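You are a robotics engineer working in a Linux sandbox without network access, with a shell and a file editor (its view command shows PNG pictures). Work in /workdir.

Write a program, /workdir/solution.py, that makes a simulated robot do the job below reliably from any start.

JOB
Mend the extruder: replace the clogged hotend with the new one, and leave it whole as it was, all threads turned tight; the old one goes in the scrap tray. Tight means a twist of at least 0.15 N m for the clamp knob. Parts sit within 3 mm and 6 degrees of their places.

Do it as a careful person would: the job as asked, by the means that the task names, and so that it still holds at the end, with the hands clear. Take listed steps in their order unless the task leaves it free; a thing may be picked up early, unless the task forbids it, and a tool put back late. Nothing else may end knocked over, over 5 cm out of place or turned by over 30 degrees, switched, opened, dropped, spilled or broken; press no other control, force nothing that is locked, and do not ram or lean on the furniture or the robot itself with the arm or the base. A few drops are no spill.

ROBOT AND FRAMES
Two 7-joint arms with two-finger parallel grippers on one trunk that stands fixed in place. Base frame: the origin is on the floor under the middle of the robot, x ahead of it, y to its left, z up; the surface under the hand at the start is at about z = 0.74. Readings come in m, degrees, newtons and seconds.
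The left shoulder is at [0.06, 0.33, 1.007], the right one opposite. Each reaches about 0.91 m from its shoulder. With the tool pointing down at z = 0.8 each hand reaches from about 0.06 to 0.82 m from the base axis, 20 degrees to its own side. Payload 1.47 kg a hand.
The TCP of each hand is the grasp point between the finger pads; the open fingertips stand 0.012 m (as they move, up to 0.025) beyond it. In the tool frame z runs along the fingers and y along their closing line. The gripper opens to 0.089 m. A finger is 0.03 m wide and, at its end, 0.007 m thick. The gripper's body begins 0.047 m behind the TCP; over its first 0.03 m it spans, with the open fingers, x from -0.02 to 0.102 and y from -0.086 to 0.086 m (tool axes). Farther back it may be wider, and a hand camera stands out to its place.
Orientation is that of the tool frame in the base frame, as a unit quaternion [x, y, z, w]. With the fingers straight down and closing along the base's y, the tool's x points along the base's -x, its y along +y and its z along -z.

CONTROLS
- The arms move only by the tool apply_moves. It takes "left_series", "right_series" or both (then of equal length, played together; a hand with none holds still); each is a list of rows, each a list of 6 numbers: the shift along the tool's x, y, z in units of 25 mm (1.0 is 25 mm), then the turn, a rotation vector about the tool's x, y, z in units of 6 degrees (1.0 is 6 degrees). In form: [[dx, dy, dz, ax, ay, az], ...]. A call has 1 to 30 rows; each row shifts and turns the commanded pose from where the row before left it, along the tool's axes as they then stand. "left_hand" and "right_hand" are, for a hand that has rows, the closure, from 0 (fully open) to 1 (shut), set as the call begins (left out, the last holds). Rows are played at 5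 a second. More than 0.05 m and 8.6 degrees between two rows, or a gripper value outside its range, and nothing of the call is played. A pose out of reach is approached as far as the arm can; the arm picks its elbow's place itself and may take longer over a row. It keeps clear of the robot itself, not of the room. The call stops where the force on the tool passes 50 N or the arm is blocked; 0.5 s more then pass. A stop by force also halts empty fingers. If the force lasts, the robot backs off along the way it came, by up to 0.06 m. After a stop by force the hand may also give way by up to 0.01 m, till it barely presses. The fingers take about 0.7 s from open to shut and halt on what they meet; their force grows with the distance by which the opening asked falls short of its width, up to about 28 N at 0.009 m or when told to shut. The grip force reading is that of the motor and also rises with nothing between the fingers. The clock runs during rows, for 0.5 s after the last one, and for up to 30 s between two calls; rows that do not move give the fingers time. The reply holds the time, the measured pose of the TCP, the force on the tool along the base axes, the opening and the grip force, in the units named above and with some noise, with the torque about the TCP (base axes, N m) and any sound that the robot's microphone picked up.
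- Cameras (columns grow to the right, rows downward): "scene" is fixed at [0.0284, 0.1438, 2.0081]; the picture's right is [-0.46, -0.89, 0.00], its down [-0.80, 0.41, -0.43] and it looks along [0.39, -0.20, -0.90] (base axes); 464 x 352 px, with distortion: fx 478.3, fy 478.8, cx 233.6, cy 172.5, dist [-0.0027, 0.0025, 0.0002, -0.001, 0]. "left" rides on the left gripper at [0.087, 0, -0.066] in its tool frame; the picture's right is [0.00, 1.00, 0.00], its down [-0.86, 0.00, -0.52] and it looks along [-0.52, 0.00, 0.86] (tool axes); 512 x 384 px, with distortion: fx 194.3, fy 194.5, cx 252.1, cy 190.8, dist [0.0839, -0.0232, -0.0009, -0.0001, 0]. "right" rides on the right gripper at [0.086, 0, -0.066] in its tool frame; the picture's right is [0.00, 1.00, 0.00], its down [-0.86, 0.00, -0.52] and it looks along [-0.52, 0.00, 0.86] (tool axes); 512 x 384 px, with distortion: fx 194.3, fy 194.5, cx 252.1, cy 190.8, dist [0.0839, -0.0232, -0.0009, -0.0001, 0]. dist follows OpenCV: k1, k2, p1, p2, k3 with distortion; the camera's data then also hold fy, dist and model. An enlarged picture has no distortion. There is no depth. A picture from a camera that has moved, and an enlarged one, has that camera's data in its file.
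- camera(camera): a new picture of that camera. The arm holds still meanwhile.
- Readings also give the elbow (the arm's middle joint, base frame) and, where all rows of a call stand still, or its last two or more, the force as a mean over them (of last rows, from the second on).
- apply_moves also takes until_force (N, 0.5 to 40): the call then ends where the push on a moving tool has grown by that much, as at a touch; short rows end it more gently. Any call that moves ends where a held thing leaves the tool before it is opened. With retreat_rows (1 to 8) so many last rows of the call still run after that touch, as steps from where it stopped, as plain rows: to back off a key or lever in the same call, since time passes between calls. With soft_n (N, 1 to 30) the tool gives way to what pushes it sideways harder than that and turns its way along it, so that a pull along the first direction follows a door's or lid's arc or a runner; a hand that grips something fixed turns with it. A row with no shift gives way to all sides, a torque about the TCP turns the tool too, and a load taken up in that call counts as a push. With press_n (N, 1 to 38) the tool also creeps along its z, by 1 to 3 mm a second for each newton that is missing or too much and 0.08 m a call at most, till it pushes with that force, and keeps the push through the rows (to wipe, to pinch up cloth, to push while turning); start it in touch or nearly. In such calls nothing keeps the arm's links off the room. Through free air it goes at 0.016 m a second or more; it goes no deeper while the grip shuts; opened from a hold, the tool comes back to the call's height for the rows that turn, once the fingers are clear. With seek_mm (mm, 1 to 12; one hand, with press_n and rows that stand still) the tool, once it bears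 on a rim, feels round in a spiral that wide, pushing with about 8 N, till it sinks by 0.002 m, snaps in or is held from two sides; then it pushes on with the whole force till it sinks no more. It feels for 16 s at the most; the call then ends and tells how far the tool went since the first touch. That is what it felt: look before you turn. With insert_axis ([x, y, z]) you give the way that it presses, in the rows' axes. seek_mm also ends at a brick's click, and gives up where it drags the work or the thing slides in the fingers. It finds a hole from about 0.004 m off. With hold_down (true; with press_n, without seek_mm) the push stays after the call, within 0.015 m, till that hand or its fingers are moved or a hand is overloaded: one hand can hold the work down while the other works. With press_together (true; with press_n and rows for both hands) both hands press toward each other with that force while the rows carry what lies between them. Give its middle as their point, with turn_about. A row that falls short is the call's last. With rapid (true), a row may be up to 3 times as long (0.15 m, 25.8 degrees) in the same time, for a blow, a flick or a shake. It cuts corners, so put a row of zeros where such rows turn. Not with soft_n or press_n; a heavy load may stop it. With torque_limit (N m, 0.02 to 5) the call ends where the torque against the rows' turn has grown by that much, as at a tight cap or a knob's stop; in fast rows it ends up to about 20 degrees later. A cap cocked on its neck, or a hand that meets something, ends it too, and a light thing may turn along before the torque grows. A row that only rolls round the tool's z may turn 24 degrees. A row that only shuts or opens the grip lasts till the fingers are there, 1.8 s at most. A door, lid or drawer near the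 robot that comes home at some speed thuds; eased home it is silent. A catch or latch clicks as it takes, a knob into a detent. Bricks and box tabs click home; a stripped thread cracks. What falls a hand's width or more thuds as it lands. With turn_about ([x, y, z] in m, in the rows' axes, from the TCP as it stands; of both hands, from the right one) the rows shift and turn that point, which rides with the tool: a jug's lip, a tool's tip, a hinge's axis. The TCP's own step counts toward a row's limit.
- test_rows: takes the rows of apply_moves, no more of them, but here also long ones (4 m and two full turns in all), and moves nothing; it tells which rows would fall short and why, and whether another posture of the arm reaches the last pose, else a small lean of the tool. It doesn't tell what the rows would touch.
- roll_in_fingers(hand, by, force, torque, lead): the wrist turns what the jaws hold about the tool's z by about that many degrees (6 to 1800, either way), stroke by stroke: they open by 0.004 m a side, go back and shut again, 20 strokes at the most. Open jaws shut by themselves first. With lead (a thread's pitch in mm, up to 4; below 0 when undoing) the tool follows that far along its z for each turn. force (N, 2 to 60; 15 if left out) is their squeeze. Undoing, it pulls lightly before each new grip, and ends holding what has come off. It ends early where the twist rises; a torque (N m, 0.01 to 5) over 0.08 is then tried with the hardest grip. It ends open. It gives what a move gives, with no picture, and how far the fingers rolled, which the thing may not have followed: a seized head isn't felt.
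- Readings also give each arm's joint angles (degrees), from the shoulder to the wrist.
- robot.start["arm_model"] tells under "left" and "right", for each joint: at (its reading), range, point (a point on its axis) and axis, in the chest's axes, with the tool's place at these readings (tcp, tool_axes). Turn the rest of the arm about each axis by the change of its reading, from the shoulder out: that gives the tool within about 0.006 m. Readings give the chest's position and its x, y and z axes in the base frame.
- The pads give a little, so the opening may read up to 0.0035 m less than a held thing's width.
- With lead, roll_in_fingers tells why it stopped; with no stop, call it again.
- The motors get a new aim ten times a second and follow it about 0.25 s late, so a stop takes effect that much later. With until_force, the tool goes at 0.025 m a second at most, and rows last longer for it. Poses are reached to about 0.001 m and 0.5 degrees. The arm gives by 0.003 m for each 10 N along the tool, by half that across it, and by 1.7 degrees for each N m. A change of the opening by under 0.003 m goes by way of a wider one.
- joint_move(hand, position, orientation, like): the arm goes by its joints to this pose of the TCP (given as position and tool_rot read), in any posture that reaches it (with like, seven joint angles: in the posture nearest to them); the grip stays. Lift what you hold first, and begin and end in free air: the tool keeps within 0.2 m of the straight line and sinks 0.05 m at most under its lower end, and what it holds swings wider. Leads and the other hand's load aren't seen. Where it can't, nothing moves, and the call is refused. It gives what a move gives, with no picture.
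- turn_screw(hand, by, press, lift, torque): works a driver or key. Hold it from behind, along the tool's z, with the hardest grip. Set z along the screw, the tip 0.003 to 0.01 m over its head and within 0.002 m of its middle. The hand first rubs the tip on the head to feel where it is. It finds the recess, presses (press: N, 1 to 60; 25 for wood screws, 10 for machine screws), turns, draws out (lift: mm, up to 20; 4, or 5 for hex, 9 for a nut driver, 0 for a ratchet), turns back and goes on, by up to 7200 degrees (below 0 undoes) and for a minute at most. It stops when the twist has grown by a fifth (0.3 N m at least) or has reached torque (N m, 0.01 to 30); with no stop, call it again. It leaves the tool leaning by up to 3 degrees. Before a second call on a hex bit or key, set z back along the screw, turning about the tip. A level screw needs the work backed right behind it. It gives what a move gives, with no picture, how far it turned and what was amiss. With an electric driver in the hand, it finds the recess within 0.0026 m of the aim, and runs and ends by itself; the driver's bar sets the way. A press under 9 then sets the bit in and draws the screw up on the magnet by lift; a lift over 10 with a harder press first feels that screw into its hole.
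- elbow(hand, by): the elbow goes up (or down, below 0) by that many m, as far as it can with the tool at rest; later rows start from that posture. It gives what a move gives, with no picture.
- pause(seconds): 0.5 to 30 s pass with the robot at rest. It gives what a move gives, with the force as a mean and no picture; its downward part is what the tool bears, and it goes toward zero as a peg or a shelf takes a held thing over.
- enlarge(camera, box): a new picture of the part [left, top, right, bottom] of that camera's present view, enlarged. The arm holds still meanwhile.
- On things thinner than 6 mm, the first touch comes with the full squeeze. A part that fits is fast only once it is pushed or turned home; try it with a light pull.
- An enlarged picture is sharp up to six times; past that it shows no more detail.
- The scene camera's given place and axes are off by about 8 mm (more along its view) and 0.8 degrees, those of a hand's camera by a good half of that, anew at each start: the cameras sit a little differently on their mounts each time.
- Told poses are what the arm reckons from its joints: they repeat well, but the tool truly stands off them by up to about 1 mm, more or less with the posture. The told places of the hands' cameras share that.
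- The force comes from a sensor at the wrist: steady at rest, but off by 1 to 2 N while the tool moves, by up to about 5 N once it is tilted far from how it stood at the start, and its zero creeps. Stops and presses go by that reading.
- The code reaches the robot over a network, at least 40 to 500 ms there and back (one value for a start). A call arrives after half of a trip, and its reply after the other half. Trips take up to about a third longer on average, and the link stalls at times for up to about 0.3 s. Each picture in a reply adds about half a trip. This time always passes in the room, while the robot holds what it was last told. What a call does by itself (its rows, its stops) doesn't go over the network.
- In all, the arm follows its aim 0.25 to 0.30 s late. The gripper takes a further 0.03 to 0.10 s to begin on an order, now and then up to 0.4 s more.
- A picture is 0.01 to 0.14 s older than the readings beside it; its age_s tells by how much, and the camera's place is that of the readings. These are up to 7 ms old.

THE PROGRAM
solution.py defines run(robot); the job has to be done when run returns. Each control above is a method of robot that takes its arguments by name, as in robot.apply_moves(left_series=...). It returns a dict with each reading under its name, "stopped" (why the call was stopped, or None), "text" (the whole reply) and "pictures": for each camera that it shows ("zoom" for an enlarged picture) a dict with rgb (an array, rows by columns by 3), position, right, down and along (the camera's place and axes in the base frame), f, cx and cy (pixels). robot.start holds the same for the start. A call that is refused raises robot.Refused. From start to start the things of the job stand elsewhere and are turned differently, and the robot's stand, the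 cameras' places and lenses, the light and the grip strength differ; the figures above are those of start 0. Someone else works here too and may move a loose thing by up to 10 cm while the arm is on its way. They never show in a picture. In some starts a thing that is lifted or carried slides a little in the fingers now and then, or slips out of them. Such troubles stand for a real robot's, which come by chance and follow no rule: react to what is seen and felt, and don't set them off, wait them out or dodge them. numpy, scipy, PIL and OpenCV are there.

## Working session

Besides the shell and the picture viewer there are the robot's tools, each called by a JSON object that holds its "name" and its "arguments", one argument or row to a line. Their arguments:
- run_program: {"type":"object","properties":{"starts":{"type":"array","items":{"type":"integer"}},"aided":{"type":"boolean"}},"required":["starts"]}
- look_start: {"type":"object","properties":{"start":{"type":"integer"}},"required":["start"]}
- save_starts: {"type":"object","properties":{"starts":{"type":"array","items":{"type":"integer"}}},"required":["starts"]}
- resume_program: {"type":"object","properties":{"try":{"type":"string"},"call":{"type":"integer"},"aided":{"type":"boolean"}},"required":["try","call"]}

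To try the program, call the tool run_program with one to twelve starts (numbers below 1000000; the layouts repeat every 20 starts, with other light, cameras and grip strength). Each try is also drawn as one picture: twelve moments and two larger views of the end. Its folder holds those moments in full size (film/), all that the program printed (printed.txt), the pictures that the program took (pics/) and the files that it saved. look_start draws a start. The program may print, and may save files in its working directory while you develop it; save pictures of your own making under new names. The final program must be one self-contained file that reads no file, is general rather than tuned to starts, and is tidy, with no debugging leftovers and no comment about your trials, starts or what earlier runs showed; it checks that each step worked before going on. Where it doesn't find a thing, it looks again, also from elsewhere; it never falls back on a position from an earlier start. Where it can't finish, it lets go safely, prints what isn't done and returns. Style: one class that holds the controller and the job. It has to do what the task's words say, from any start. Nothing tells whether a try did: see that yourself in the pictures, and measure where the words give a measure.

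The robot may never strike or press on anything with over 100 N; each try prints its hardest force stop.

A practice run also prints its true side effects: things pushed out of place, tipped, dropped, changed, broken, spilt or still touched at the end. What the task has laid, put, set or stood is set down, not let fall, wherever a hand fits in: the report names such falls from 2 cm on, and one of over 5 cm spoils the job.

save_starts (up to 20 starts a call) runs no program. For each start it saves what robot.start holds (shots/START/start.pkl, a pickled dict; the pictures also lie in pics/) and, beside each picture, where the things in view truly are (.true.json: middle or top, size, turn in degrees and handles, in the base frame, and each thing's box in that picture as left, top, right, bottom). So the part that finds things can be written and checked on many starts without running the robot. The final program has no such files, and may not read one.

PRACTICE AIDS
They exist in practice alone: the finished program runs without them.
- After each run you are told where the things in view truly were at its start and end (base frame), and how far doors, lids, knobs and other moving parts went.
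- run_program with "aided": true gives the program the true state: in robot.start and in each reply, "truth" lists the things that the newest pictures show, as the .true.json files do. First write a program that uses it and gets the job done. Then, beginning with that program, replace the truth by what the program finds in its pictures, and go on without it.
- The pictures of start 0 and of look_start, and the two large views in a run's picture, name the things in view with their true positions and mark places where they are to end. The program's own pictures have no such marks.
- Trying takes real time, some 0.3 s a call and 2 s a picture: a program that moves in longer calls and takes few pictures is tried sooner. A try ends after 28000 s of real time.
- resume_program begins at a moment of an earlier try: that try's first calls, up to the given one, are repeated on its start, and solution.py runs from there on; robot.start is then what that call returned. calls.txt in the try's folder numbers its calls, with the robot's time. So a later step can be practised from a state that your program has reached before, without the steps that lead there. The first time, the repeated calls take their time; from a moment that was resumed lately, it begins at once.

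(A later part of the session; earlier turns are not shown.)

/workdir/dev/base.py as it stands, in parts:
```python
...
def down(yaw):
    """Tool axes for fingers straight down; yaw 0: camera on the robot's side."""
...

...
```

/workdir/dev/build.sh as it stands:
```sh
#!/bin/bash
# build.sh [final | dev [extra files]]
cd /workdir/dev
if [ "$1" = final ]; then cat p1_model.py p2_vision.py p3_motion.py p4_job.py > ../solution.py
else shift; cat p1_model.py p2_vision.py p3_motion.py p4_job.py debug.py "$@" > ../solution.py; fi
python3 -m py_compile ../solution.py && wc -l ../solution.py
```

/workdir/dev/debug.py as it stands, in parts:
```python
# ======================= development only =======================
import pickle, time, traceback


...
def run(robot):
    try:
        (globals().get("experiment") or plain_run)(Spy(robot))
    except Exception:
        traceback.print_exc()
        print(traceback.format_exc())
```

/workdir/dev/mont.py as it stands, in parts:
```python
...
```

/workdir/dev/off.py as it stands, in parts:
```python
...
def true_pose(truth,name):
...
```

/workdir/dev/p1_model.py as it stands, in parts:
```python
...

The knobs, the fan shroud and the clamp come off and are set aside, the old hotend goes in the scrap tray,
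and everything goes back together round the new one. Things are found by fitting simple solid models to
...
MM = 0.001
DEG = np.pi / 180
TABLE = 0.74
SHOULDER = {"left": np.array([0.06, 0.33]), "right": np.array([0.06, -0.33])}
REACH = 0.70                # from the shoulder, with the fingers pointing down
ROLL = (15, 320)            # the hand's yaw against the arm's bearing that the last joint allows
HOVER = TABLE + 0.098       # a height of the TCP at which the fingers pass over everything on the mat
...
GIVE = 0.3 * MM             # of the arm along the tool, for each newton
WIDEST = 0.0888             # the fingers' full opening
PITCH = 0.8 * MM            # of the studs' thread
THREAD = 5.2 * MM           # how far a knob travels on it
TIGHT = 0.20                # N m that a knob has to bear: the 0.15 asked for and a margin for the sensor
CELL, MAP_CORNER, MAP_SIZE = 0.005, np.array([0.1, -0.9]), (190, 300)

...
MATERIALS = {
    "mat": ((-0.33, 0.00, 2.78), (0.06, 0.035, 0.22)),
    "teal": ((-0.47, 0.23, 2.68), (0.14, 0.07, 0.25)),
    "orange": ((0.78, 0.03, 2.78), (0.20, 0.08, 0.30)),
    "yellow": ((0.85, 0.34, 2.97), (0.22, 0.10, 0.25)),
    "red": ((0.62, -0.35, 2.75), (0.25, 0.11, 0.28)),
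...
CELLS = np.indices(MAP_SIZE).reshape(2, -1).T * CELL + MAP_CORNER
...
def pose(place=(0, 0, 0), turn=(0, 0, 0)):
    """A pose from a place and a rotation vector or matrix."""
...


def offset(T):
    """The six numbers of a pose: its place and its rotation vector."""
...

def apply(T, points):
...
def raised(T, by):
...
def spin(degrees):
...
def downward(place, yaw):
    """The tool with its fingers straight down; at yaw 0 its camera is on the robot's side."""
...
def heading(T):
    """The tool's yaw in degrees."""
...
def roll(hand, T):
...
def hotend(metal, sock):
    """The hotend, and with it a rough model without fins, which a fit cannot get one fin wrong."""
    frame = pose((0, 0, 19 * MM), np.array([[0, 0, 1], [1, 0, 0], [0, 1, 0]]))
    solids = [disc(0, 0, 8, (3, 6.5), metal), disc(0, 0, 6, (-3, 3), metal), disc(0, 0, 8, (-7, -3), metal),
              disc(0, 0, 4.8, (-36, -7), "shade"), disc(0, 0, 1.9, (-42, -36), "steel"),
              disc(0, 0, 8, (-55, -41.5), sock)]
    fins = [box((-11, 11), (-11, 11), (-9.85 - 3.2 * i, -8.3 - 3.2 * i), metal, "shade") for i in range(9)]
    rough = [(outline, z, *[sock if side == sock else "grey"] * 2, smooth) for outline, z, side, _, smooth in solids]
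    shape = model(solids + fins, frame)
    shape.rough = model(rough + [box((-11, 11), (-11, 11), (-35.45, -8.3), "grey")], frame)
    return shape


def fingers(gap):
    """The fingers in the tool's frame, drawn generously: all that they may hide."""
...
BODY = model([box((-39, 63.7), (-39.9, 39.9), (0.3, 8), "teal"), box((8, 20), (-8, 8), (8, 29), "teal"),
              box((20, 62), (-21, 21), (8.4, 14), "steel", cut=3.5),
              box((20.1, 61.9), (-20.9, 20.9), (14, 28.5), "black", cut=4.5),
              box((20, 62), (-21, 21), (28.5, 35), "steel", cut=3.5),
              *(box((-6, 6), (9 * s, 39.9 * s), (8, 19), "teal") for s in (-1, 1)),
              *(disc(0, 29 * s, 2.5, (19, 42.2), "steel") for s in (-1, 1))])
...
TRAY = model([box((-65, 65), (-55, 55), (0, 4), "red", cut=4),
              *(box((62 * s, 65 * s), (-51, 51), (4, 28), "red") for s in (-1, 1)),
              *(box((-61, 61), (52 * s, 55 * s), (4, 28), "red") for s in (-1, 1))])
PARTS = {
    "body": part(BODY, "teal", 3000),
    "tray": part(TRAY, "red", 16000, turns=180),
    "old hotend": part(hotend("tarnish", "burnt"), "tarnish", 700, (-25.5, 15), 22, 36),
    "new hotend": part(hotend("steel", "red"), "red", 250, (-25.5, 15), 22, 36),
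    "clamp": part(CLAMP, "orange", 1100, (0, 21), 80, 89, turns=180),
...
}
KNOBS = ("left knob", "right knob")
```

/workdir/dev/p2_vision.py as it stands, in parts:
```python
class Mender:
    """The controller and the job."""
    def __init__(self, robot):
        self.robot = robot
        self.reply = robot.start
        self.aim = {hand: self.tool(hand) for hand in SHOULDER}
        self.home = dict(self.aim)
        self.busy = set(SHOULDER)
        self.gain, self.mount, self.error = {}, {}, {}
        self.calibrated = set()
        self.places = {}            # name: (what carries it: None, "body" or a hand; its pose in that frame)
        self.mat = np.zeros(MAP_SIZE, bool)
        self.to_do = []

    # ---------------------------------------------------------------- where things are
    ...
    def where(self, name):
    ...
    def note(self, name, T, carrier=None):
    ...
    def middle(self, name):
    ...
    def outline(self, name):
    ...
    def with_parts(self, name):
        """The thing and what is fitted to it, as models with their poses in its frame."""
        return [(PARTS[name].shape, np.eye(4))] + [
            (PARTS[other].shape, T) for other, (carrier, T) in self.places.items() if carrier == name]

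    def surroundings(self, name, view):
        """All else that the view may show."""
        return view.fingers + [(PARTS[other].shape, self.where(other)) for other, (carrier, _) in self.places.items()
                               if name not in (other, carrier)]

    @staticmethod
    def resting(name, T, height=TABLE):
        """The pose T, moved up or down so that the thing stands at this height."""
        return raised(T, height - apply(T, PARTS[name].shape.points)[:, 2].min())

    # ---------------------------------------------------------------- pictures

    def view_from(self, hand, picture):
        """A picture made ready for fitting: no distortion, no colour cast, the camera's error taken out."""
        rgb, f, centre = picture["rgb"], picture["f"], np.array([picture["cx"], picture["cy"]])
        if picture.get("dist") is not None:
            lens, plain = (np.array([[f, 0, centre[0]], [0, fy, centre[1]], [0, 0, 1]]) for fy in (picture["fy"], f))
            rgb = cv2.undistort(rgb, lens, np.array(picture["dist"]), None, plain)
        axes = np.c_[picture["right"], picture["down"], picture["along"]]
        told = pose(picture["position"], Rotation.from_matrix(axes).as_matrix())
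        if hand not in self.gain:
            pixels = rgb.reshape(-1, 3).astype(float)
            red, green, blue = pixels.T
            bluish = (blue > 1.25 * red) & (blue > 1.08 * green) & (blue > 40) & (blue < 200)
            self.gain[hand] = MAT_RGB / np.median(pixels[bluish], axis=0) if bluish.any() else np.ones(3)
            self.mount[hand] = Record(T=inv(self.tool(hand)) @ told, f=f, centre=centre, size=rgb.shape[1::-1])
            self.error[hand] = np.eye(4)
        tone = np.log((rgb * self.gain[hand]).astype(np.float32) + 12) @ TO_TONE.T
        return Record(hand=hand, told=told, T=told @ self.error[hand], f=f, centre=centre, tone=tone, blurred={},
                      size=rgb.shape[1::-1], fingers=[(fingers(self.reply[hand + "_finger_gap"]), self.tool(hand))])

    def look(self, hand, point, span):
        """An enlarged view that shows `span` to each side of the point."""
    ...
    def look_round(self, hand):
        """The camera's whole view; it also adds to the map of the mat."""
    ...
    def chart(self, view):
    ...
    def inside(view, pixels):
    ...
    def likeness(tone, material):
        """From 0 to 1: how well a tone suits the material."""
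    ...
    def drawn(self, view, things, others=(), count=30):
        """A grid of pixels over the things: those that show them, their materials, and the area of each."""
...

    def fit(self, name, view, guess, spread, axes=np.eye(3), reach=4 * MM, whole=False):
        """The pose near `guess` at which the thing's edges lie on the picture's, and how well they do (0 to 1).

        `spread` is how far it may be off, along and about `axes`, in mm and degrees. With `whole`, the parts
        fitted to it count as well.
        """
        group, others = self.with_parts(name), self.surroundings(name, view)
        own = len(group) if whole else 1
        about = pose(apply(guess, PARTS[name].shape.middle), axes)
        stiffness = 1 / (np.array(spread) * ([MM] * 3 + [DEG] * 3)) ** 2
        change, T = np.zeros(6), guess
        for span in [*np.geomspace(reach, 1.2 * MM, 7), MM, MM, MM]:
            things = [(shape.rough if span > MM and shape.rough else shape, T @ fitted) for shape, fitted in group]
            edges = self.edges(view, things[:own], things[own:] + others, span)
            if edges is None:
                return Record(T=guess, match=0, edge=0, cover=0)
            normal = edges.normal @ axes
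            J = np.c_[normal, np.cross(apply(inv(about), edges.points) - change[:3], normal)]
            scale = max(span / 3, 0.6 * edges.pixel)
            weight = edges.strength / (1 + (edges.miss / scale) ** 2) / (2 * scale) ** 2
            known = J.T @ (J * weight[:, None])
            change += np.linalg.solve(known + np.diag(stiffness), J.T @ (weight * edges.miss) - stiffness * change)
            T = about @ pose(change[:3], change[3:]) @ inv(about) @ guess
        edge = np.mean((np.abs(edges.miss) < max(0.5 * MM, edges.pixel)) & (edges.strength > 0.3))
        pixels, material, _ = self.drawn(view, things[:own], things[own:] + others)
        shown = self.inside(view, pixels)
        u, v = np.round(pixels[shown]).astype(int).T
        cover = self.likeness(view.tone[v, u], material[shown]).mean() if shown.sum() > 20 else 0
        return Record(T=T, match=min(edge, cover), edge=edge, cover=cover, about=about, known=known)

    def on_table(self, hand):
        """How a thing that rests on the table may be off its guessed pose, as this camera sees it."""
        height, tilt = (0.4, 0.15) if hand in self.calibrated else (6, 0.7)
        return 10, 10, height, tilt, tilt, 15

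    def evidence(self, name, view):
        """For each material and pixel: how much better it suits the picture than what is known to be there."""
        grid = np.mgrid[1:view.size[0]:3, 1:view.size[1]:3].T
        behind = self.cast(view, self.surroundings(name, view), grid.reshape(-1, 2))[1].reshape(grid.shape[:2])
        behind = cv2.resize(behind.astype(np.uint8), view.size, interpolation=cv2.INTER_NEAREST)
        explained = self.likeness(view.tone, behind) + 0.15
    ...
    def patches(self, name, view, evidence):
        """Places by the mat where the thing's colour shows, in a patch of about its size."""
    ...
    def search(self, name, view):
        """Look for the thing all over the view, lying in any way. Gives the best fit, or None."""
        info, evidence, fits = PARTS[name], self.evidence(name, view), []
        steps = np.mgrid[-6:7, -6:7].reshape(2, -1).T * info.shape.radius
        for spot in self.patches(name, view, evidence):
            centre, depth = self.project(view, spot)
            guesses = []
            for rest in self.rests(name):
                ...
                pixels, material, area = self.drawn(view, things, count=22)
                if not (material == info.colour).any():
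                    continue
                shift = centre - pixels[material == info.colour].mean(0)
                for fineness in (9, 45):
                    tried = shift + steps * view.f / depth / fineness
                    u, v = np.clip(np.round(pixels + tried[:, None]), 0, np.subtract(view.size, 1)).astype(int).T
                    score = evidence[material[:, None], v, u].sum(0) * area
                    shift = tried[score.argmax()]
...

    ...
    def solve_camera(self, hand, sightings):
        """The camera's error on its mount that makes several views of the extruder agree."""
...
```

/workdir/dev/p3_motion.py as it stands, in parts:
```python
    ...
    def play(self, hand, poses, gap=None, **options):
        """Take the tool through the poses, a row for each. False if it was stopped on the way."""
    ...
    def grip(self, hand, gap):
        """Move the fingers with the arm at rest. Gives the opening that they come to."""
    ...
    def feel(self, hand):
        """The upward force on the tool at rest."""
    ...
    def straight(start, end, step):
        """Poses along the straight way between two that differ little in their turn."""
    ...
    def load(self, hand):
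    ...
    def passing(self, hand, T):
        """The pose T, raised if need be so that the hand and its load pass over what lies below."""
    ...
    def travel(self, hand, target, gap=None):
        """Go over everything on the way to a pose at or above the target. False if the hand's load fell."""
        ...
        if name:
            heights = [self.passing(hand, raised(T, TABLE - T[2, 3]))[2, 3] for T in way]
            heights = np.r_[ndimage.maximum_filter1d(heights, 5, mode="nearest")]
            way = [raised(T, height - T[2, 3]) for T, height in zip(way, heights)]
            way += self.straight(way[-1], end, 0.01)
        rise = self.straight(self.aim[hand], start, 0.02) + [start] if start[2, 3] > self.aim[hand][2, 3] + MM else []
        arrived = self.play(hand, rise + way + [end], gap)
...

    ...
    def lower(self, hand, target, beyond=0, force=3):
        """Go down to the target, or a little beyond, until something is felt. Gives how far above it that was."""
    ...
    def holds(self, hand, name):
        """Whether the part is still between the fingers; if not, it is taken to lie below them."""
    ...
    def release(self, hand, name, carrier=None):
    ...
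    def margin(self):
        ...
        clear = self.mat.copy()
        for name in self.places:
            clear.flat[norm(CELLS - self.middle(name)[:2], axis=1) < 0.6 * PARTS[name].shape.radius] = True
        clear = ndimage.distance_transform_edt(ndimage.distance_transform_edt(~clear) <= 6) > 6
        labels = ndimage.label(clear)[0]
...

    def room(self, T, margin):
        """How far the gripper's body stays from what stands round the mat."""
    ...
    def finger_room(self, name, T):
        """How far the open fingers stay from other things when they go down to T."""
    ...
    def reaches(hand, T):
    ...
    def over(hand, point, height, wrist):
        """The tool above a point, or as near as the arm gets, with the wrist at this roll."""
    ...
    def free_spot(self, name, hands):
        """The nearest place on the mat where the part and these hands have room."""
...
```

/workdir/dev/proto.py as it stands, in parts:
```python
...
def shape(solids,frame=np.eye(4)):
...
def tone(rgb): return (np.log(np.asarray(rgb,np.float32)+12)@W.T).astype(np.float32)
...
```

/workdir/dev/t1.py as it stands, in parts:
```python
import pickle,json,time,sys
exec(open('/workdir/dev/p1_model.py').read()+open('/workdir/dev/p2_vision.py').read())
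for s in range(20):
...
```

View /workdir/pics/v.png

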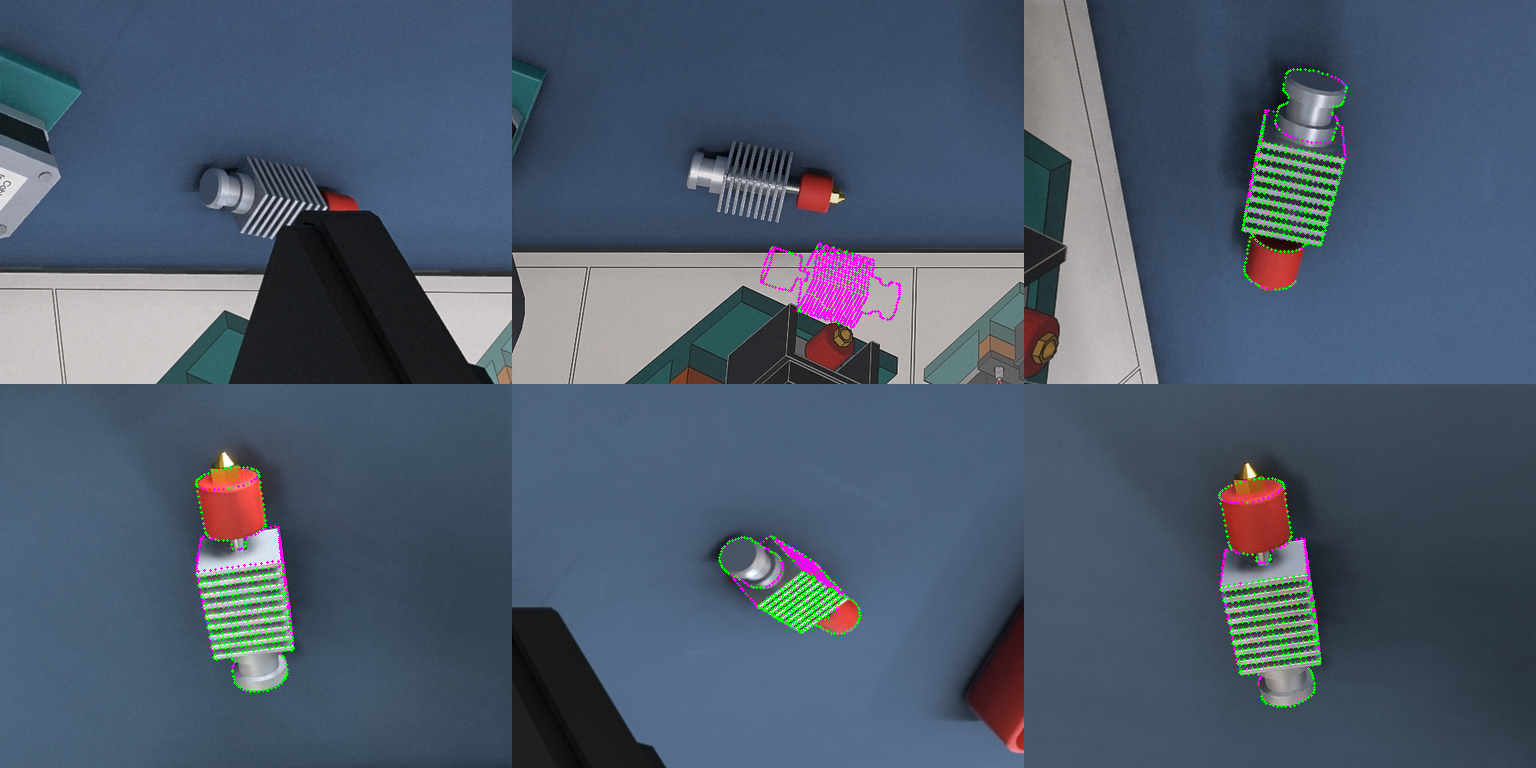

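```bash
cd /workdir; python3 - <<'EOF'
s=open('dev/p2_vision.py').read()
s=s.replace('''                if not (material == info.colour).any():
                    continue
                shift = centre - pixels[material == info.colour].mean(0)
''','''                marked = material == info.colour
                if not marked.any():
                    continue
                shift, weight = centre - pixels[marked].mean(0), area * (1 + marked / marked.mean())
''')
s=s.replace("score = evidence[material[:, None], v, u].sum(0) * area","score = weight @ evidence[material[:, None], v, u]")
s=s.replace('''    @staticmethod
    def resting(name, T, height=TABLE):
        """The pose T, moved up or down so that the thing stands at this height."""
        return raised(T, height - apply(T, PARTS[name].shape.points)[:, 2].min())
''','''    def in_tray(self, points):
        return "tray" in self.places and (abs(apply(inv(self.where("tray")), points)[:, :2]) < (0.064, 0.054)).all()

    def resting(self, name, T):
        """The pose T, moved up or down so that the thing stands on the mat or on the tray's floor."""
        points = apply(T, PARTS[name].shape.points)
        ground = TABLE + 4 * MM * (name not in ("tray", "body") and self.in_tray(points.mean(0)[None]))
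        return raised(T, ground - points[:, 2].min())
''')
s=s.replace('''        self.to_do = []
''','''        self.worker = "right"
        self.tight = set()
''')
open('dev/p2_vision.py','w').write(s)
s=open('dev/p3_motion.py').read()
s=s.replace('''            heights = np.r_[ndimage.maximum_filter1d(heights, 5, mode="nearest")]
            way = [raised(T, height - T[2, 3]) for T, height in zip(way, heights)]
            way += self.straight(way[-1], end, 0.01)
''','''            heights = np.r_[start[2, 3], ndimage.maximum_filter1d(heights, 3), end[2, 3]]
            rows = np.arange(len(heights))
            heights = (heights - 8 * MM * abs(rows - rows[:, None])).max(1)
            way = [raised(T, height - T[2, 3]) for T, height in zip(way, heights[1:])]
            way += self.straight(way[-1], end, 0.01)[:-1]
''')
s=s.replace('''        for name in self.places:
            clear.flat[norm(CELLS - self.middle(name)[:2], axis=1) < 0.6 * PARTS[name].shape.radius] = True
''','''        for name, (carrier, _) in self.places.items():
            if carrier is None:
                clear.flat[norm(CELLS - self.middle(name)[:2], axis=1) < 0.6 * PARTS[name].shape.radius] = True
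''')
open('dev/p3_motion.py','w').write(s)
s=open('dev/p1_model.py').read()
s=s.replace('''PITCH = 0.8 * MM            # of the studs' thread
THREAD = 5.2 * MM           # how far a knob travels on it
''','''FIRM = 12 * MM              # the fingers squeeze hardest when asked to shut this much more than they can
THREAD = 5.2 * MM           # how far a knob rises on its stud before it is free
''')
s=s.replace("ROLL = (15, 320)   ","ROLL = (15, 303)   ")
s=s.replace('''KNOBS = ("left knob", "right knob")
''','''KNOBS = ("left knob", "right knob")
STEPS = ([(name, "aside") for name in (*KNOBS, "shroud", "clamp")] + [("old hotend", "tray")]
         + [(name, "seat") for name in ("new hotend", "clamp", "shroud", *KNOBS)])
GOALS = {"aside": "taken off", "tray": "put in the scrap tray", "seat": "fitted"}
''')
open('dev/p1_model.py','w').write(s)
s=open('dev/debug.py').read()
s=s.replace('''import pickle, time, traceback
''','''import builtins, pickle, time, traceback

LOG = open("log.txt", "w")


def print(*a):
    builtins.print(*a, file=LOG, flush=True)
    if a and str(a[0])[:1] not in " <>":
        builtins.print(*a)
''')
s=s.replace("        traceback.print_exc()\n","")
open('dev/debug.py','w').write(s)
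EOF
cat > dev/p4_job.py <<'EOF'
    # ---------------------------------------------------------------- finding things

    def spot(self, hand, name):
        """Look for the thing from where the hand is now."""
        view = self.look_round(hand)
        for place in self.patches(name, view, self.evidence(name, view)):
            fit = self.search(name, self.look(hand, place, 1.7 * PARTS[name].shape.radius + 0.015))
            if fit:
                self.note(name, self.level(name, fit.T))
                return True
        return False

    def find(self, hand, name):
        """Look for the thing from here, from above where it was last, and then from all over the mat."""
        if self.spot(hand, name):
            return
        centre = CELLS[self.margin().ravel() > 0].mean(0)
        lookouts = [(self.middle(name), 0.16)] if name in self.places else []
        for point, height in lookouts + [(centre + (0, side), 0.22) for side in (0, 0.15, -0.15)]:
            for wrist in (40, 160, 280):
                T = self.over(hand, point, TABLE + height, wrist)
                if self.room(T, self.margin()) > 0.01:
                    self.travel(hand, T)
                    if self.spot(hand, name):
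                        return
        raise RuntimeError(f"the {name} was not to be seen")

    def refit(self, name, view):
        """Bring the place of a thing that stands on the table up to date. False if the view doesn't show it."""
        fit = self.fit(name, view, self.where(name), self.on_table(view.hand))
        if fit.match < 0.65:
            fit = self.search(name, view) or fit
        if fit.match > 0.55:
            self.note(name, self.level(name, fit.T))
        return fit.match > 0.55

    def see(self, hand, name):
        """Check where the thing lies, from close by. False if it had to be searched for."""
        base = self.places[name][0] or name
        view = self.look(hand, self.middle(base), PARTS[base].shape.radius + 0.012)
        if not self.refit(base, view):
            self.find(hand, base)
            return False
        if base != name:
            fit = self.fit(name, view, self.where(name), (1, 1, 0.5, 0.5, 0.5, 1), reach=2 * MM)
            if fit.match < 0.45:
                self.note(name, self.resting(name, self.where(name)))
                self.find(hand, name)
                return False
            self.note(name, fit.T, base)
        return True

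    def see_held(self, hand, name, view):
        """Bring up to date how the part sits in the fingers. False if the view doesn't tell."""
        guess, axes = self.where(name), self.tool(hand)[:3, :3]
        fit = self.fit(name, view, guess, (0.5, 0.3, 0.5, 0.3, 0.5, 0.5), axes, reach=2.5 * MM)
        if fit.match < 0.6 or norm(apply(fit.T, PARTS[name].shape.middle) - self.middle(name)) > MM:
            fit = self.fit(name, view, guess, (4, 0.3, 4, 0.5, 8, 0.5), axes, reach=6 * MM)
        if fit.match > 0.5:
            self.note(name, fit.T, hand)
        return fit.match > 0.5

    def survey(self):
        """Find the extruder, the tray and the new hotend, and choose the hand that does the work."""
        for hand in SHOULDER:
            self.chart(self.view_from(hand, self.robot.start["pictures"][hand]))
        for name in ("old hotend", "clamp", "shroud", *KNOBS):
            self.places[name] = "body", PARTS[name].seat
        for name, hands in (("body", "right left"), ("tray", "left right"), ("new hotend", "left right")):
            if not any(self.spot(hand, name) for hand in hands.split()):
                self.find("right", name)
        if norm(self.where("body")[:2, 3] - SHOULDER["right"]) > REACH:
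            self.worker = "left"
        self.calibrate(self.worker)

    def calibrate(self, hand):
        """Work out how the hand's camera really sits, from views of the extruder from four sides."""
        for _ in range(3):
            self.error[hand], sightings = np.eye(4), []
            for wrist, ahead, height in ((20, 0.01, 0.12), (110, -0.02, 0.098), (200, 0.02, 0.098), (290, -0.01, 0.12)):
                T = self.over(hand, self.middle("body"), TABLE + height, wrist) @ pose((ahead, 0, 0))
                self.travel(hand, T, WIDEST)
                view = self.look(hand, self.middle("body"), BODY.radius + 0.012)
                if self.refit("body", view):
                    sightings.append((view, self.fit("body", view, self.where("body"), self.on_table(hand))))
                    self.look_round(hand)
                else:
                    self.find(hand, "body")
            sightings = [(view, fit) for view, fit in sightings if fit.match > 0.55]
            if len(sightings) >= 3 and self.solve_camera(hand, sightings) < 1.5 * MM:
                self.calibrated.add(hand)
                return
        raise RuntimeError("the views of the extruder did not agree")

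    # ---------------------------------------------------------------- picking up

    def takers(self, goal):
        """The hands that can take a part to this goal."""
        if goal != "tray":
            return [self.worker]
        return [hand for hand in SHOULDER if norm(self.middle("tray")[:2] - SHOULDER[hand]) < REACH - 0.02]

    def choose_grip(self, name, goal):
        """The best hand for the part, and its pose when it grips."""
        info, margin, options = PARTS[name], self.margin(), []
        seated = self.places[name][0] == "body"
        for hand in [self.worker] if seated else SHOULDER:
            for turn in range(0, 360, 15 if name in KNOBS else 180):
                T = self.where(name) @ info.hold @ spin(turn)
                if seated:
                    T = downward(T[:3, 3], heading(T))
                if not self.reaches(hand, T):
                    continue
                cost = 3 * (hand not in self.takers(goal)) + (hand not in self.busy)
                cost += 2 * (turn and info.turns == 360 and (seated or goal == "seat"))
                cost += 200 * max(0, -self.room(T, margin))
                cost += 0 if seated else 500 * max(0, 4 * MM - self.finger_room(name, T))
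                wanted = ROLL[0] if seated and name in KNOBS and goal == "aside" else roll(hand, self.aim[hand])
                options.append((cost + abs(roll(hand, T) - wanted) / 600, hand, T))
        if not options:
            raise RuntimeError(f"the {name} lies out of reach")
        return min(options, key=lambda option: option[0])[1:]

    def come_to(self, name, goal):
        """Hover over the part, having just seen it. Gives the hand and its pose for the grip."""
        hand, T = self.choose_grip(name, goal)
        for _ in range(5):
            self.travel(hand, T, self.opening(hand, name))
            seen = self.see(hand, name)
            before, (hand, T) = hand, self.choose_grip(name, goal)
            way = offset(inv(self.aim[hand]) @ T)
            if seen and hand == before and norm(way[:2]) < 0.01 and norm(way[3:]) < 20 * DEG:
                return hand, T
        raise RuntimeError(f"the {name} did not stay where it was seen")

    def opening(self, hand, name):
        return min(PARTS[name].opening + (0 if hand in self.calibrated else 0.012), WIDEST)

    def pick(self, hand, name, T):
        """Grip the part and lift it clear."""
        info, seated = PARTS[name], self.places[name][0] == "body"
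        if self.lower(hand, T, force=4) > 2 * MM:
            return
        part = self.where(name)
        if name in KNOBS and seated:
            if not self.unscrew(hand, name):
                return
            part = raised(self.where("body") @ info.seat, THREAD)
            part[:2, 3] = self.tool(hand)[:2, 3]
        else:
            self.grip(hand, info.width - FIRM)
        if abs(self.reply[hand + "_finger_gap"] - info.width) > 4 * MM:
            self.grip(hand, self.opening(hand, name))
            return
        tool = self.tool(hand)
        part = pose(-tool[:3, 1] * apply(inv(tool), apply(part, info.shape.middle))[1]) @ part
        if info.turns < 360:
            part = part @ spin(heading(tool) - heading(part @ info.hold))
        self.note(name, part, hand)
        start = self.aim[hand]
        end = raised(start, 0.027) if seated else self.passing(hand, start)
        self.play(hand, self.straight(start, end, 5 * MM), until_force=12)
        self.holds(hand, name)

    # ---------------------------------------------------------------- putting down

    def placing(self, hand, name, spot, taker):
        """The tool's pose that stands the held part on this spot, turned so that `taker` can pick it up."""
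        info, margin, options = PARTS[name], self.margin(), []
        level = self.level(name, self.where(name))
        for turn in range(0, 360, 15):
            part = spin(turn) @ level
            part = self.resting(name, pose((*spot - apply(part, info.shape.middle)[:2], 0)) @ part)
            T = part @ inv(self.places[name][1])
            if self.reaches(hand, T):
                cost = abs(roll(hand, T) - roll(hand, self.aim[hand])) / 180 + 200 * max(0, 0.01 - self.room(T, margin))
                if taker and name not in KNOBS:
                    cost += 5 * (not ROLL[0] + 20 < roll(taker, part @ info.hold) < ROLL[1] - 20)
                options.append((cost, T))
        if not options:
            raise RuntimeError(f"there is no place in reach for the {name}")
        return min(options, key=lambda option: option[0])[1]

    def set_down(self, hand, name, spot, taker=None):
        """Lower the held part onto the spot below the hand and let go of it."""
        short = self.lower(hand, self.placing(hand, name, spot, taker), beyond=6 * MM, force=2.5)
        if self.holds(hand, name) and short < 0.012:
            self.release(hand, name)
            self.note(name, self.level(name, self.where(name)))

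    def set_aside(self, hand, name, taker):
        spot = self.free_spot(name, {hand, taker})
        if self.travel(hand, self.placing(hand, name, spot, taker)):
            self.see_held(hand, name, self.look(hand, self.middle(name), PARTS[name].shape.radius + 0.015))
            self.set_down(hand, name, spot, taker)

    def scrap(self, hand, name):
        spot = self.middle("tray")[:2]
        if self.travel(hand, raised(self.placing(hand, name, spot, None), 0.035)):
            self.see_held(hand, name, self.look(hand, self.middle(name), PARTS[name].shape.radius + 0.015))
            if not self.refit("tray", self.look(hand, self.middle("tray"), TRAY.radius + 0.02)):
                self.find(hand, "tray")
            elif norm(self.middle("tray")[:2] - spot) < 0.008:
                self.set_down(hand, name, spot)

    def seating(self, hand, name):
        """The tool's pose at which the held part sits in the extruder."""
        T = self.where("body") @ PARTS[name].seat @ inv(self.places[name][1])
        if name in KNOBS:
            stud = self.where("body") @ PARTS[name].seat
            T = stud @ spin(ROLL[1] - roll(hand, T)) @ inv(stud) @ T
        return T

    def line_up(self, hand, name):
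        """See the extruder and the held part in one view. False if the hand is not over the seat."""
        view = self.look(hand, (self.middle("body") + self.middle(name)) / 2, BODY.radius)
        held = self.see_held(hand, name, view)
        if not self.refit("body", view):
            self.find(hand, "body")
            return False
        if not held:
            self.set_aside(hand, name, hand)
            return False
        way = offset(inv(self.seating(hand, name)) @ self.tool(hand))
        return norm((self.seating(hand, name) - self.tool(hand))[:2, 3]) < 6 * MM and norm(way[3:]) < 8 * DEG

    def seat(self, hand, name):
        """Lay the held part into the extruder; a knob is then screwed down."""
        knob = name in KNOBS
        approach = 0.012 if knob else 0.028
        if not self.travel(hand, raised(self.seating(hand, name), approach)):
            return
        if self.tool(hand)[2, 3] > self.seating(hand, name)[2, 3] + approach + 5 * MM:
            if not self.line_up(hand, name) or self.lower(hand, raised(self.seating(hand, name), approach)) > 2 * MM:
                return
        if not self.holds(hand, name) or not self.line_up(hand, name):
            return
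        short = self.lower(hand, raised(self.seating(hand, name), THREAD * knob), beyond=2 * MM)
        if not self.holds(hand, name) or short > 1.5 * MM:
            return
        if knob:
            self.screw_on(hand, name)
        else:
            self.grip(hand, PARTS[name].opening)
        self.places[name] = "body", PARTS[name].seat

    # ---------------------------------------------------------------- the knobs

    def turn(self, hand, axis, degrees, press, gap, step=24, **options):
        """Set the fingers, bear down with `press` newtons and turn about an upright axis. False if stopped."""
        start, about = self.aim[hand], pose((*axis[:2], 0))
        count = max(1, int(np.ceil(abs(degrees) / step - 0.01)))
        way = [about @ spin(degrees * i / count) @ inv(about) @ start for i in range(count + 1)]
        if press:
            way = [start, *(raised(T, -press * GIVE) for T in way)]
        return self.play(hand, way + [raised(way[-1], press * GIVE)], gap, **options)

    def wind(self, hand, name, wrist, place):
        """Let go of the knob, and roll the wrist to where the next stroke begins, with the TCP at this place."""
        start = self.aim[hand]
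        centred = downward(place, heading(start))
        count = max(1, int(np.ceil(abs(wrist - roll(hand, start)) / 24 - 0.01)))
        way = [centred @ spin((roll(hand, start) - wrist) * (i + 1) / count) for i in range(count)]
        self.play(hand, [start, *self.straight(start, centred, 0.01), *way], PARTS[name].opening)

    def unscrew(self, hand, name):
        """Undo the knob between the open fingers. True once it is held and has come free."""
        width, place = PARTS[name].width, self.aim[hand][:3, 3]
        self.tight.discard(name)
        for stroke in range(13):
            self.wind(hand, name, ROLL[0], place)
            unloaded = self.feel(hand) if stroke >= 7 else None
            self.turn(hand, place, ROLL[1] - ROLL[0], 4 if stroke else 12, width - FIRM)
            if abs(self.reply[hand + "_finger_gap"] - width) > 4 * MM:
                break
            if unloaded is not None:
                start = self.aim[hand]
                self.play(hand, [raised(start, 2.5 * MM)])
                if unloaded - self.feel(hand) < 1.2:
                    self.play(hand, [start])
                    return True
                self.play(hand, [start])
        self.grip(hand, PARTS[name].opening)
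        return False

    def screw_on(self, hand, name):
        """Run the knob down its stud, and tighten it."""
        width = PARTS[name].width
        place = (self.where("body") @ PARTS[name].seat @ PARTS[name].hold)[:3, 3]
        for stroke in range(14):
            if not self.turn(hand, place, ROLL[0] - roll(hand, self.aim[hand]), 4, width - 4 * MM, torque_limit=0.08):
                break
            self.wind(hand, name, ROLL[1], place)
        self.tighten(hand, name, place)

    def tighten(self, hand, name, place):
        self.wind(hand, name, np.clip(roll(hand, self.aim[hand]), ROLL[0] + 120, ROLL[1]), place)
        if not self.turn(hand, place, -75, 14, PARTS[name].width - FIRM, step=3, torque_limit=TIGHT):
            self.tight.add(name)
        self.feel(hand)
        self.grip(hand, PARTS[name].opening)

    # ---------------------------------------------------------------- the job

    def is_at(self, name, goal):
        carrier, T = self.places[name]
        if goal == "aside":
            return carrier is None
        if goal == "tray":
            return carrier is None and self.in_tray(self.outline(name))
        points = PARTS[name].shape.points
        if carrier != "body" or name in KNOBS and name not in self.tight:
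            return False
        if name in KNOBS:
            points = points.mean(0)[None]
        return norm(apply(T, points) - apply(PARTS[name].seat, points), axis=1).max() < 2.5 * MM

    def put(self, hand, name, goal):
        """Take the held part to its goal, or to where it can be picked up in the way that the goal needs."""
        takers = self.takers(goal)
        slid = offset(self.places[name][1] @ PARTS[name].hold)
        if goal == "tray" and hand in takers:
            self.scrap(hand, name)
        elif goal == "seat" and hand in takers and norm(slid[3:]) < 10 * DEG:
            self.seat(hand, name)
        elif takers:
            self.set_aside(hand, name, takers[0])
        else:
            raise RuntimeError("the tray stands out of reach")

    def bring(self, name, goal):
        """Move the part until a look shows it at its goal."""
        for _ in range(14):
            carrier = self.places[name][0]
            if carrier in SHOULDER:
                self.put(carrier, name, goal)
                continue
            hand, T = self.come_to(name, goal)
            if self.is_at(name, goal):
                return
            self.pick(hand, name, T)
        raise RuntimeError(f"the {name} did not get there in many tries")

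    def clear_hands(self):
        """Set down whatever is held, and lift the hands away from the work."""
        for hand in list(self.busy):
            name = self.load(hand)
            try:
                if name:
                    self.set_aside(hand, name, hand)
            except (RuntimeError, self.robot.Refused) as trouble:
                print(f"The {name} could not be set aside: {trouble}.")
            if self.load(hand):
                self.lower(hand, raised(self.aim[hand], TABLE - self.outline(name)[:, 2].min()))
                self.release(hand, name)
            start = self.aim[hand]
            self.play(hand, self.straight(start, raised(start, max(TABLE + 0.16 - start[2, 3], 0)), 0.02))

    def mend(self):
        steps = list(STEPS)
        try:
            self.survey()
            while steps:
                self.bring(*steps[0])
                del steps[0]
            print("The extruder is mended, and the old hotend lies in the scrap tray.")
        except (RuntimeError, self.robot.Refused) as trouble:
            print(f"Stopped: {trouble}.")
            for name, goal in steps:
                print(f"Not done: the {name} has not been {GOALS[goal]}.")
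        finally:
            self.clear_hands()


def run(robot):
    Mender(robot).mend()
EOF
dev/build.sh dev; python3 dev/t2.py n | sed -n '1p;7p'; python3 dev/t2.py b | tail -4
```

```text
1213 ../solution.py
 0 |   6mm  -0 0.89 0.73 |   5mm   1 0.75 0.72 |   5mm  -0 0.93 0.77 |         -           1.8s
 7 |         -           |   5mm  -0 0.81 0.72 |   4mm  -0 0.78 0.77 |  13mm  -1 0.59 0.72 1.3s
 7 |   5mm   1 0.84 0.82 |   2mm   1 0.77 0.75 2.6s
 8 |  14mm   1 0.84 0.61 |   1mm   1 0.84 0.79 2.1s
 9 |   5mm  -0 0.79 0.76 |   6mm  -0 0.71 0.78 2.5s
13 |   6mm   0 0.75 0.70 |   2mm   0 0.77 0.83 2.5s
```

```bash
cd /workdir; python3 - <<'EOF'
s=open('dev/p2_vision.py').read()
a=s.index('    def fit(self, name'); b=s.index('    def on_table(self')
s=s[:a]+'''    def fit(self, name, view, guess, spread, axes=np.eye(3), reach=4 * MM, whole=False):
        """The pose near `guess` at which the thing's edges lie on the picture's, and how well they do (0 to 1).

        `spread` is how far it may be off, along and about `axes`, in mm and degrees. With `whole`, the parts
        fitted to it count as well.
        """
        group, others = self.with_parts(name), self.surroundings(name, view)
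        own = len(group) if whole else 1
        about = pose(apply(guess, PARTS[name].shape.middle), axes)
        stiffness = 1 / (np.array(spread) * ([MM] * 3 + [DEG] * 3)) ** 2

        def moved(change):
            return about @ pose(change[:3], change[3:]) @ inv(about) @ guess

        def settle(change, spans):
            for span in spans:
                things = [(shape.rough if span > MM and shape.rough else shape, moved(change) @ T) for shape, T in group]
                edges = self.edges(view, things[:own], things[own:] + others, span)
                if edges is None:
                    return Record(T=guess, change=change, match=0, edge=0, cover=0)
                normal = edges.normal @ axes
                J = np.c_[normal, np.cross(apply(inv(about), edges.points) - change[:3], normal)]
                scale = max(span / 3, 0.6 * edges.pixel)
                weight = edges.strength / (1 + (edges.miss / scale) ** 2) / (2 * scale) ** 2
                known = J.T @ (J * weight[:, None])
                change = change + np.linalg.solve(known + np.diag(stiffness),
                                                  J.T @ (weight * edges.miss) - stiffness * change)
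            edge = np.mean((np.abs(edges.miss) < max(0.5 * MM, edges.pixel)) & (edges.strength > 0.3))
            pixels, material, _ = self.drawn(view, things[:own], things[own:] + others)
            shown = self.inside(view, pixels)
            u, v = np.round(pixels[shown]).astype(int).T
            cover = self.likeness(view.tone[v, u], material[shown]).mean() if shown.sum() > 20 else 0
            return Record(T=moved(change), change=change, match=min(edge, cover + 0.1), edge=edge, cover=cover,
                          about=about, known=known)

        fits = [settle(np.zeros(6), [*np.geomspace(reach, 1.2 * MM, 7), MM, MM, MM])]
        if PARTS[name].shape.rough and fits[0].match > 0.3:
            fin = np.r_[axes.T @ fits[0].T[:3, 0] * FIN * MM, 0, 0, 0]
            fits += [settle(fits[0].change + side * fin, [MM] * 4) for side in (-1, 1)]
        return max(fits, key=lambda fit: fit.edge + fit.cover)

'''+s[b:]
open('dev/p2_vision.py','w').write(s)
s=open('dev/p1_model.py').read()
s=s.replace("(-9.85 - 3.2 * i, -8.3 - 3.2 * i)","(-9.85 - FIN * i, -8.3 - FIN * i)")
s=s.replace("CELL, MAP_CORNER","FIN = 3.2                   # mm from one of the hotend's fins to the next\nCELL, MAP_CORNER")
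open('dev/p1_model.py','w').write(s)
EOF
python3 dev/t2.py n;  python3 dev/t3.py "new hotend" 7:12 0:12 9:3;  dev/build.sh dev
```

```text
 0 |   6mm  -0 0.89 0.73 |   5mm   1 0.75 0.72 |   5mm  -0 0.93 0.77 |         -           2.9s
 1 |   4mm  -1 0.88 0.66 |   8mm  -1 0.68 0.75 |   3mm  -0 0.90 0.73 |   8mm  -1 0.86 0.72 2.4s
 2 |   6mm   1 0.81 0.66 |   2mm  -0 0.68 0.83 |   1mm   0 0.91 0.67 |   7mm   1 0.82 0.66 2.4s
 3 |  10mm  -0 0.71 0.60 |   8mm   0 0.57 0.77 |   5mm  -0 0.85 0.64 |   1mm  -0 0.86 0.74 2.7s
 4 |   6mm  -0 0.76 0.64 |   6mm   0 0.90 0.82 |   4mm  -0 0.85 0.70 |   1mm   0 0.81 0.75 2.2s
 5 |         -           |   5mm   0 0.90 0.77 |  15mm   0 0.76 0.71 |   7mm   0 0.83 0.79 3.0s
 7 |         -           |   5mm  -0 0.81 0.72 |   4mm  -0 0.78 0.77 |   9mm  -1 0.65 0.73 2.0s
 8 |  10mm   0 0.68 0.72 |   4mm   0 0.86 0.70 |  10mm   0 0.91 0.69 |         -           2.5s
 9 |   6mm   0 0.61 0.76 |   6mm   0 0.82 0.72 |   3mm   0 0.84 0.77 |  14mm   0 0.57 0.74 2.8s
13 |   7mm  -0 0.94 0.74 |   7mm  -0 0.86 0.72 |   5mm  -2 0.66 0.74 |   2mm  -1 0.67 0.66 2.3s
    7:12 guess  14mm  -4 ->   9mm  -1 z0.7343 0.65 0.73
    7:12 guess  15mm   8 ->  12mm  -0 z0.7349 0.58 0.71
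    7:12 guess  15mm  20 ->  17mm  11 z0.7360 0.15 0.60
7:12 3
    0:12 guess  15mm  -5 ->  15mm  -0 z0.7348 0.47 0.72
    0:12 guess  15mm   7 ->  12mm  -1 z0.7354 0.49 0.71
    0:12 guess  23mm -17 ->  17mm  -2 z0.7329 0.41 0.72
    0:12 guess  16mm  19 ->  17mm   7 z0.7318 0.16 0.66
0:12 4
    9:3 guess   4mm   2 ->   5mm   0 z0.7277 0.61 0.76
    9:3 guess   5mm  14 ->   6mm   0 z0.7275 0.61 0.76
    9:3 guess   4mm -10 ->   6mm   0 z0.7273 0.61 0.76
    9:3 guess   2mm -22 ->   3mm -16 z0.7307 0.26 0.68
    9:3 guess 119mm -34 -> 115mm -32 z0.7305 0.03 0.20
9:3 5
1225 ../solution.py
```

View /workdir/pics/v.png

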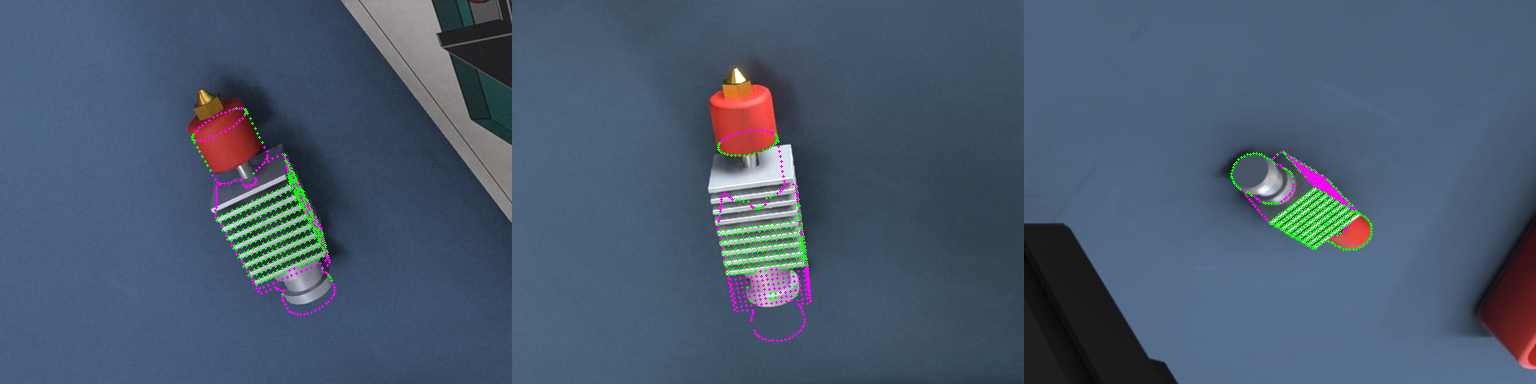

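```bash
cd /workdir; cat > dev/t4.py <<'EOF'
exec(open('/workdir/dev/off.py').read())
names=list(MATERIALS); acc={}
for d in sorted(glob.glob('/workdir/runs/006_start*'),key=lambda s:int(s.split('start')[1])):
    truth0=pickle.load(open(f'{d}/v000l.pkl','rb'))['truth'] or sum((pickle.load(open(f,'rb'))['truth'] for f in glob.glob(f'{d}/v00[1-6]*.pkl')),[])
    for name,k in (('body',1),('body',4),('tray',2),('tray',5),('new hotend',3),('new hotend',6),('new hotend',9),('new hotend',12)):
        m,v,truth=load(glob.glob(f'{d}/v{k:03d}*.pkl')[0])
        for n in ('old hotend','clamp','shroud')+KNOBS: m.places[n]=('body',PARTS[n].seat)
        if name!='body': m.note('body',m.resting('body',true_pose(truth0,'body')))
        f=m.search(name,v)
        if f is None or f.edge<0.7: continue
        px,mat,_=m.drawn(v,[(s,f.T@T) for s,T in m.with_parts(name)],m.surroundings(name,v),count=70)
        ok=m.inside(v,px); u,w=np.round(px[ok]).astype(int).T; t=v.tone[w,u]; mat=mat[ok]
        for i in set(mat):
            if (mat==i).sum()>15: acc.setdefault((name,names[i]),[]).append(t[mat==i])
for k,v in sorted(acc.items()):
    med=np.array([np.median(x,0) for x in v]); al=np.vstack(v)
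    print(k,len(v),'med',np.round(np.median(med,0),2),'view range',np.round(med.min(0),2),np.round(med.max(0),2),'px 10-90',np.round(np.percentile(al,10,axis=0),2),np.round(np.percentile(al,90,axis=0),2))
EOF
python3 dev/t4.py
```

```text
('body', 'black') 20 med [-0.09 -0.01  2.36] view range [-0.16 -0.02  2.21] [-0.03  0.    2.49] px 10-90 [-0.23 -0.04  2.03] [0.01 0.07 2.73]
('body', 'burnt') 14 med [ 0.3  -0.04  2.35] view range [ 0.21 -0.06  2.14] [ 0.43 -0.02  2.47] px 10-90 [ 0.02 -0.09  2.05] [0.75 0.05 2.78]
('body', 'orange') 19 med [0.8  0.03 2.6 ] view range [ 0.   -0.03  2.26] [0.98 0.08 2.74] px 10-90 [ 0.28 -0.05  2.34] [1.05 0.11 2.77]
('body', 'shade') 3 med [-0.1   0.03  1.85] view range [-0.18 -0.    1.78] [-0.05  0.04  1.86] px 10-90 [-0.2  -0.02  1.74] [0.05 0.08 2.06]
('body', 'steel') 20 med [-0.04 -0.01  3.18] view range [-0.27 -0.02  2.74] [0.   0.06 3.4 ] px 10-90 [-0.13 -0.02  2.84] [0.01 0.02 3.4 ]
('body', 'tarnish') 16 med [ 0.18 -0.07  2.42] view range [ 0.1  -0.09  2.18] [ 0.33 -0.06  2.64] px 10-90 [-0.   -0.11  1.89] [ 0.54 -0.03  2.68]
('body', 'teal') 20 med [-0.53  0.27  2.63] view range [-0.62  0.17  2.26] [-0.37  0.31  2.74] px 10-90 [-0.65  0.11  2.27] [-0.26  0.34  2.85]
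('body', 'yellow') 19 med [0.94 0.4  3.  ] view range [0.41 0.15 2.77] [1.09 0.48 3.16] px 10-90 [0.42 0.15 2.61] [1.14 0.49 3.18]
('new hotend', 'red') 21 med [ 0.63 -0.35  2.31] view range [ 0.35 -0.41  2.09] [ 0.83 -0.21  2.96] px 10-90 [ 0.16 -0.43  2.08] [ 0.84 -0.11  2.82]
('new hotend', 'shade') 27 med [-0.14 -0.02  2.67] view range [-0.21 -0.03  2.55] [-0.08 -0.01  2.87] px 10-90 [-0.25 -0.04  2.4 ] [-0.07 -0.    3.01]
('new hotend', 'steel') 27 med [-0.06 -0.02  2.95] view range [-0.13 -0.03  2.77] [-0.03 -0.01  3.23] px 10-90 [-0.19 -0.4   2.65] [ 0.79 -0.01  3.32]
('tray', 'red') 19 med [ 0.67 -0.39  2.74] view range [ 0.28 -0.43  2.56] [ 0.77 -0.24  2.94] px 10-90 [ 0.34 -0.47  2.37] [ 0.97 -0.25  2.99]
```

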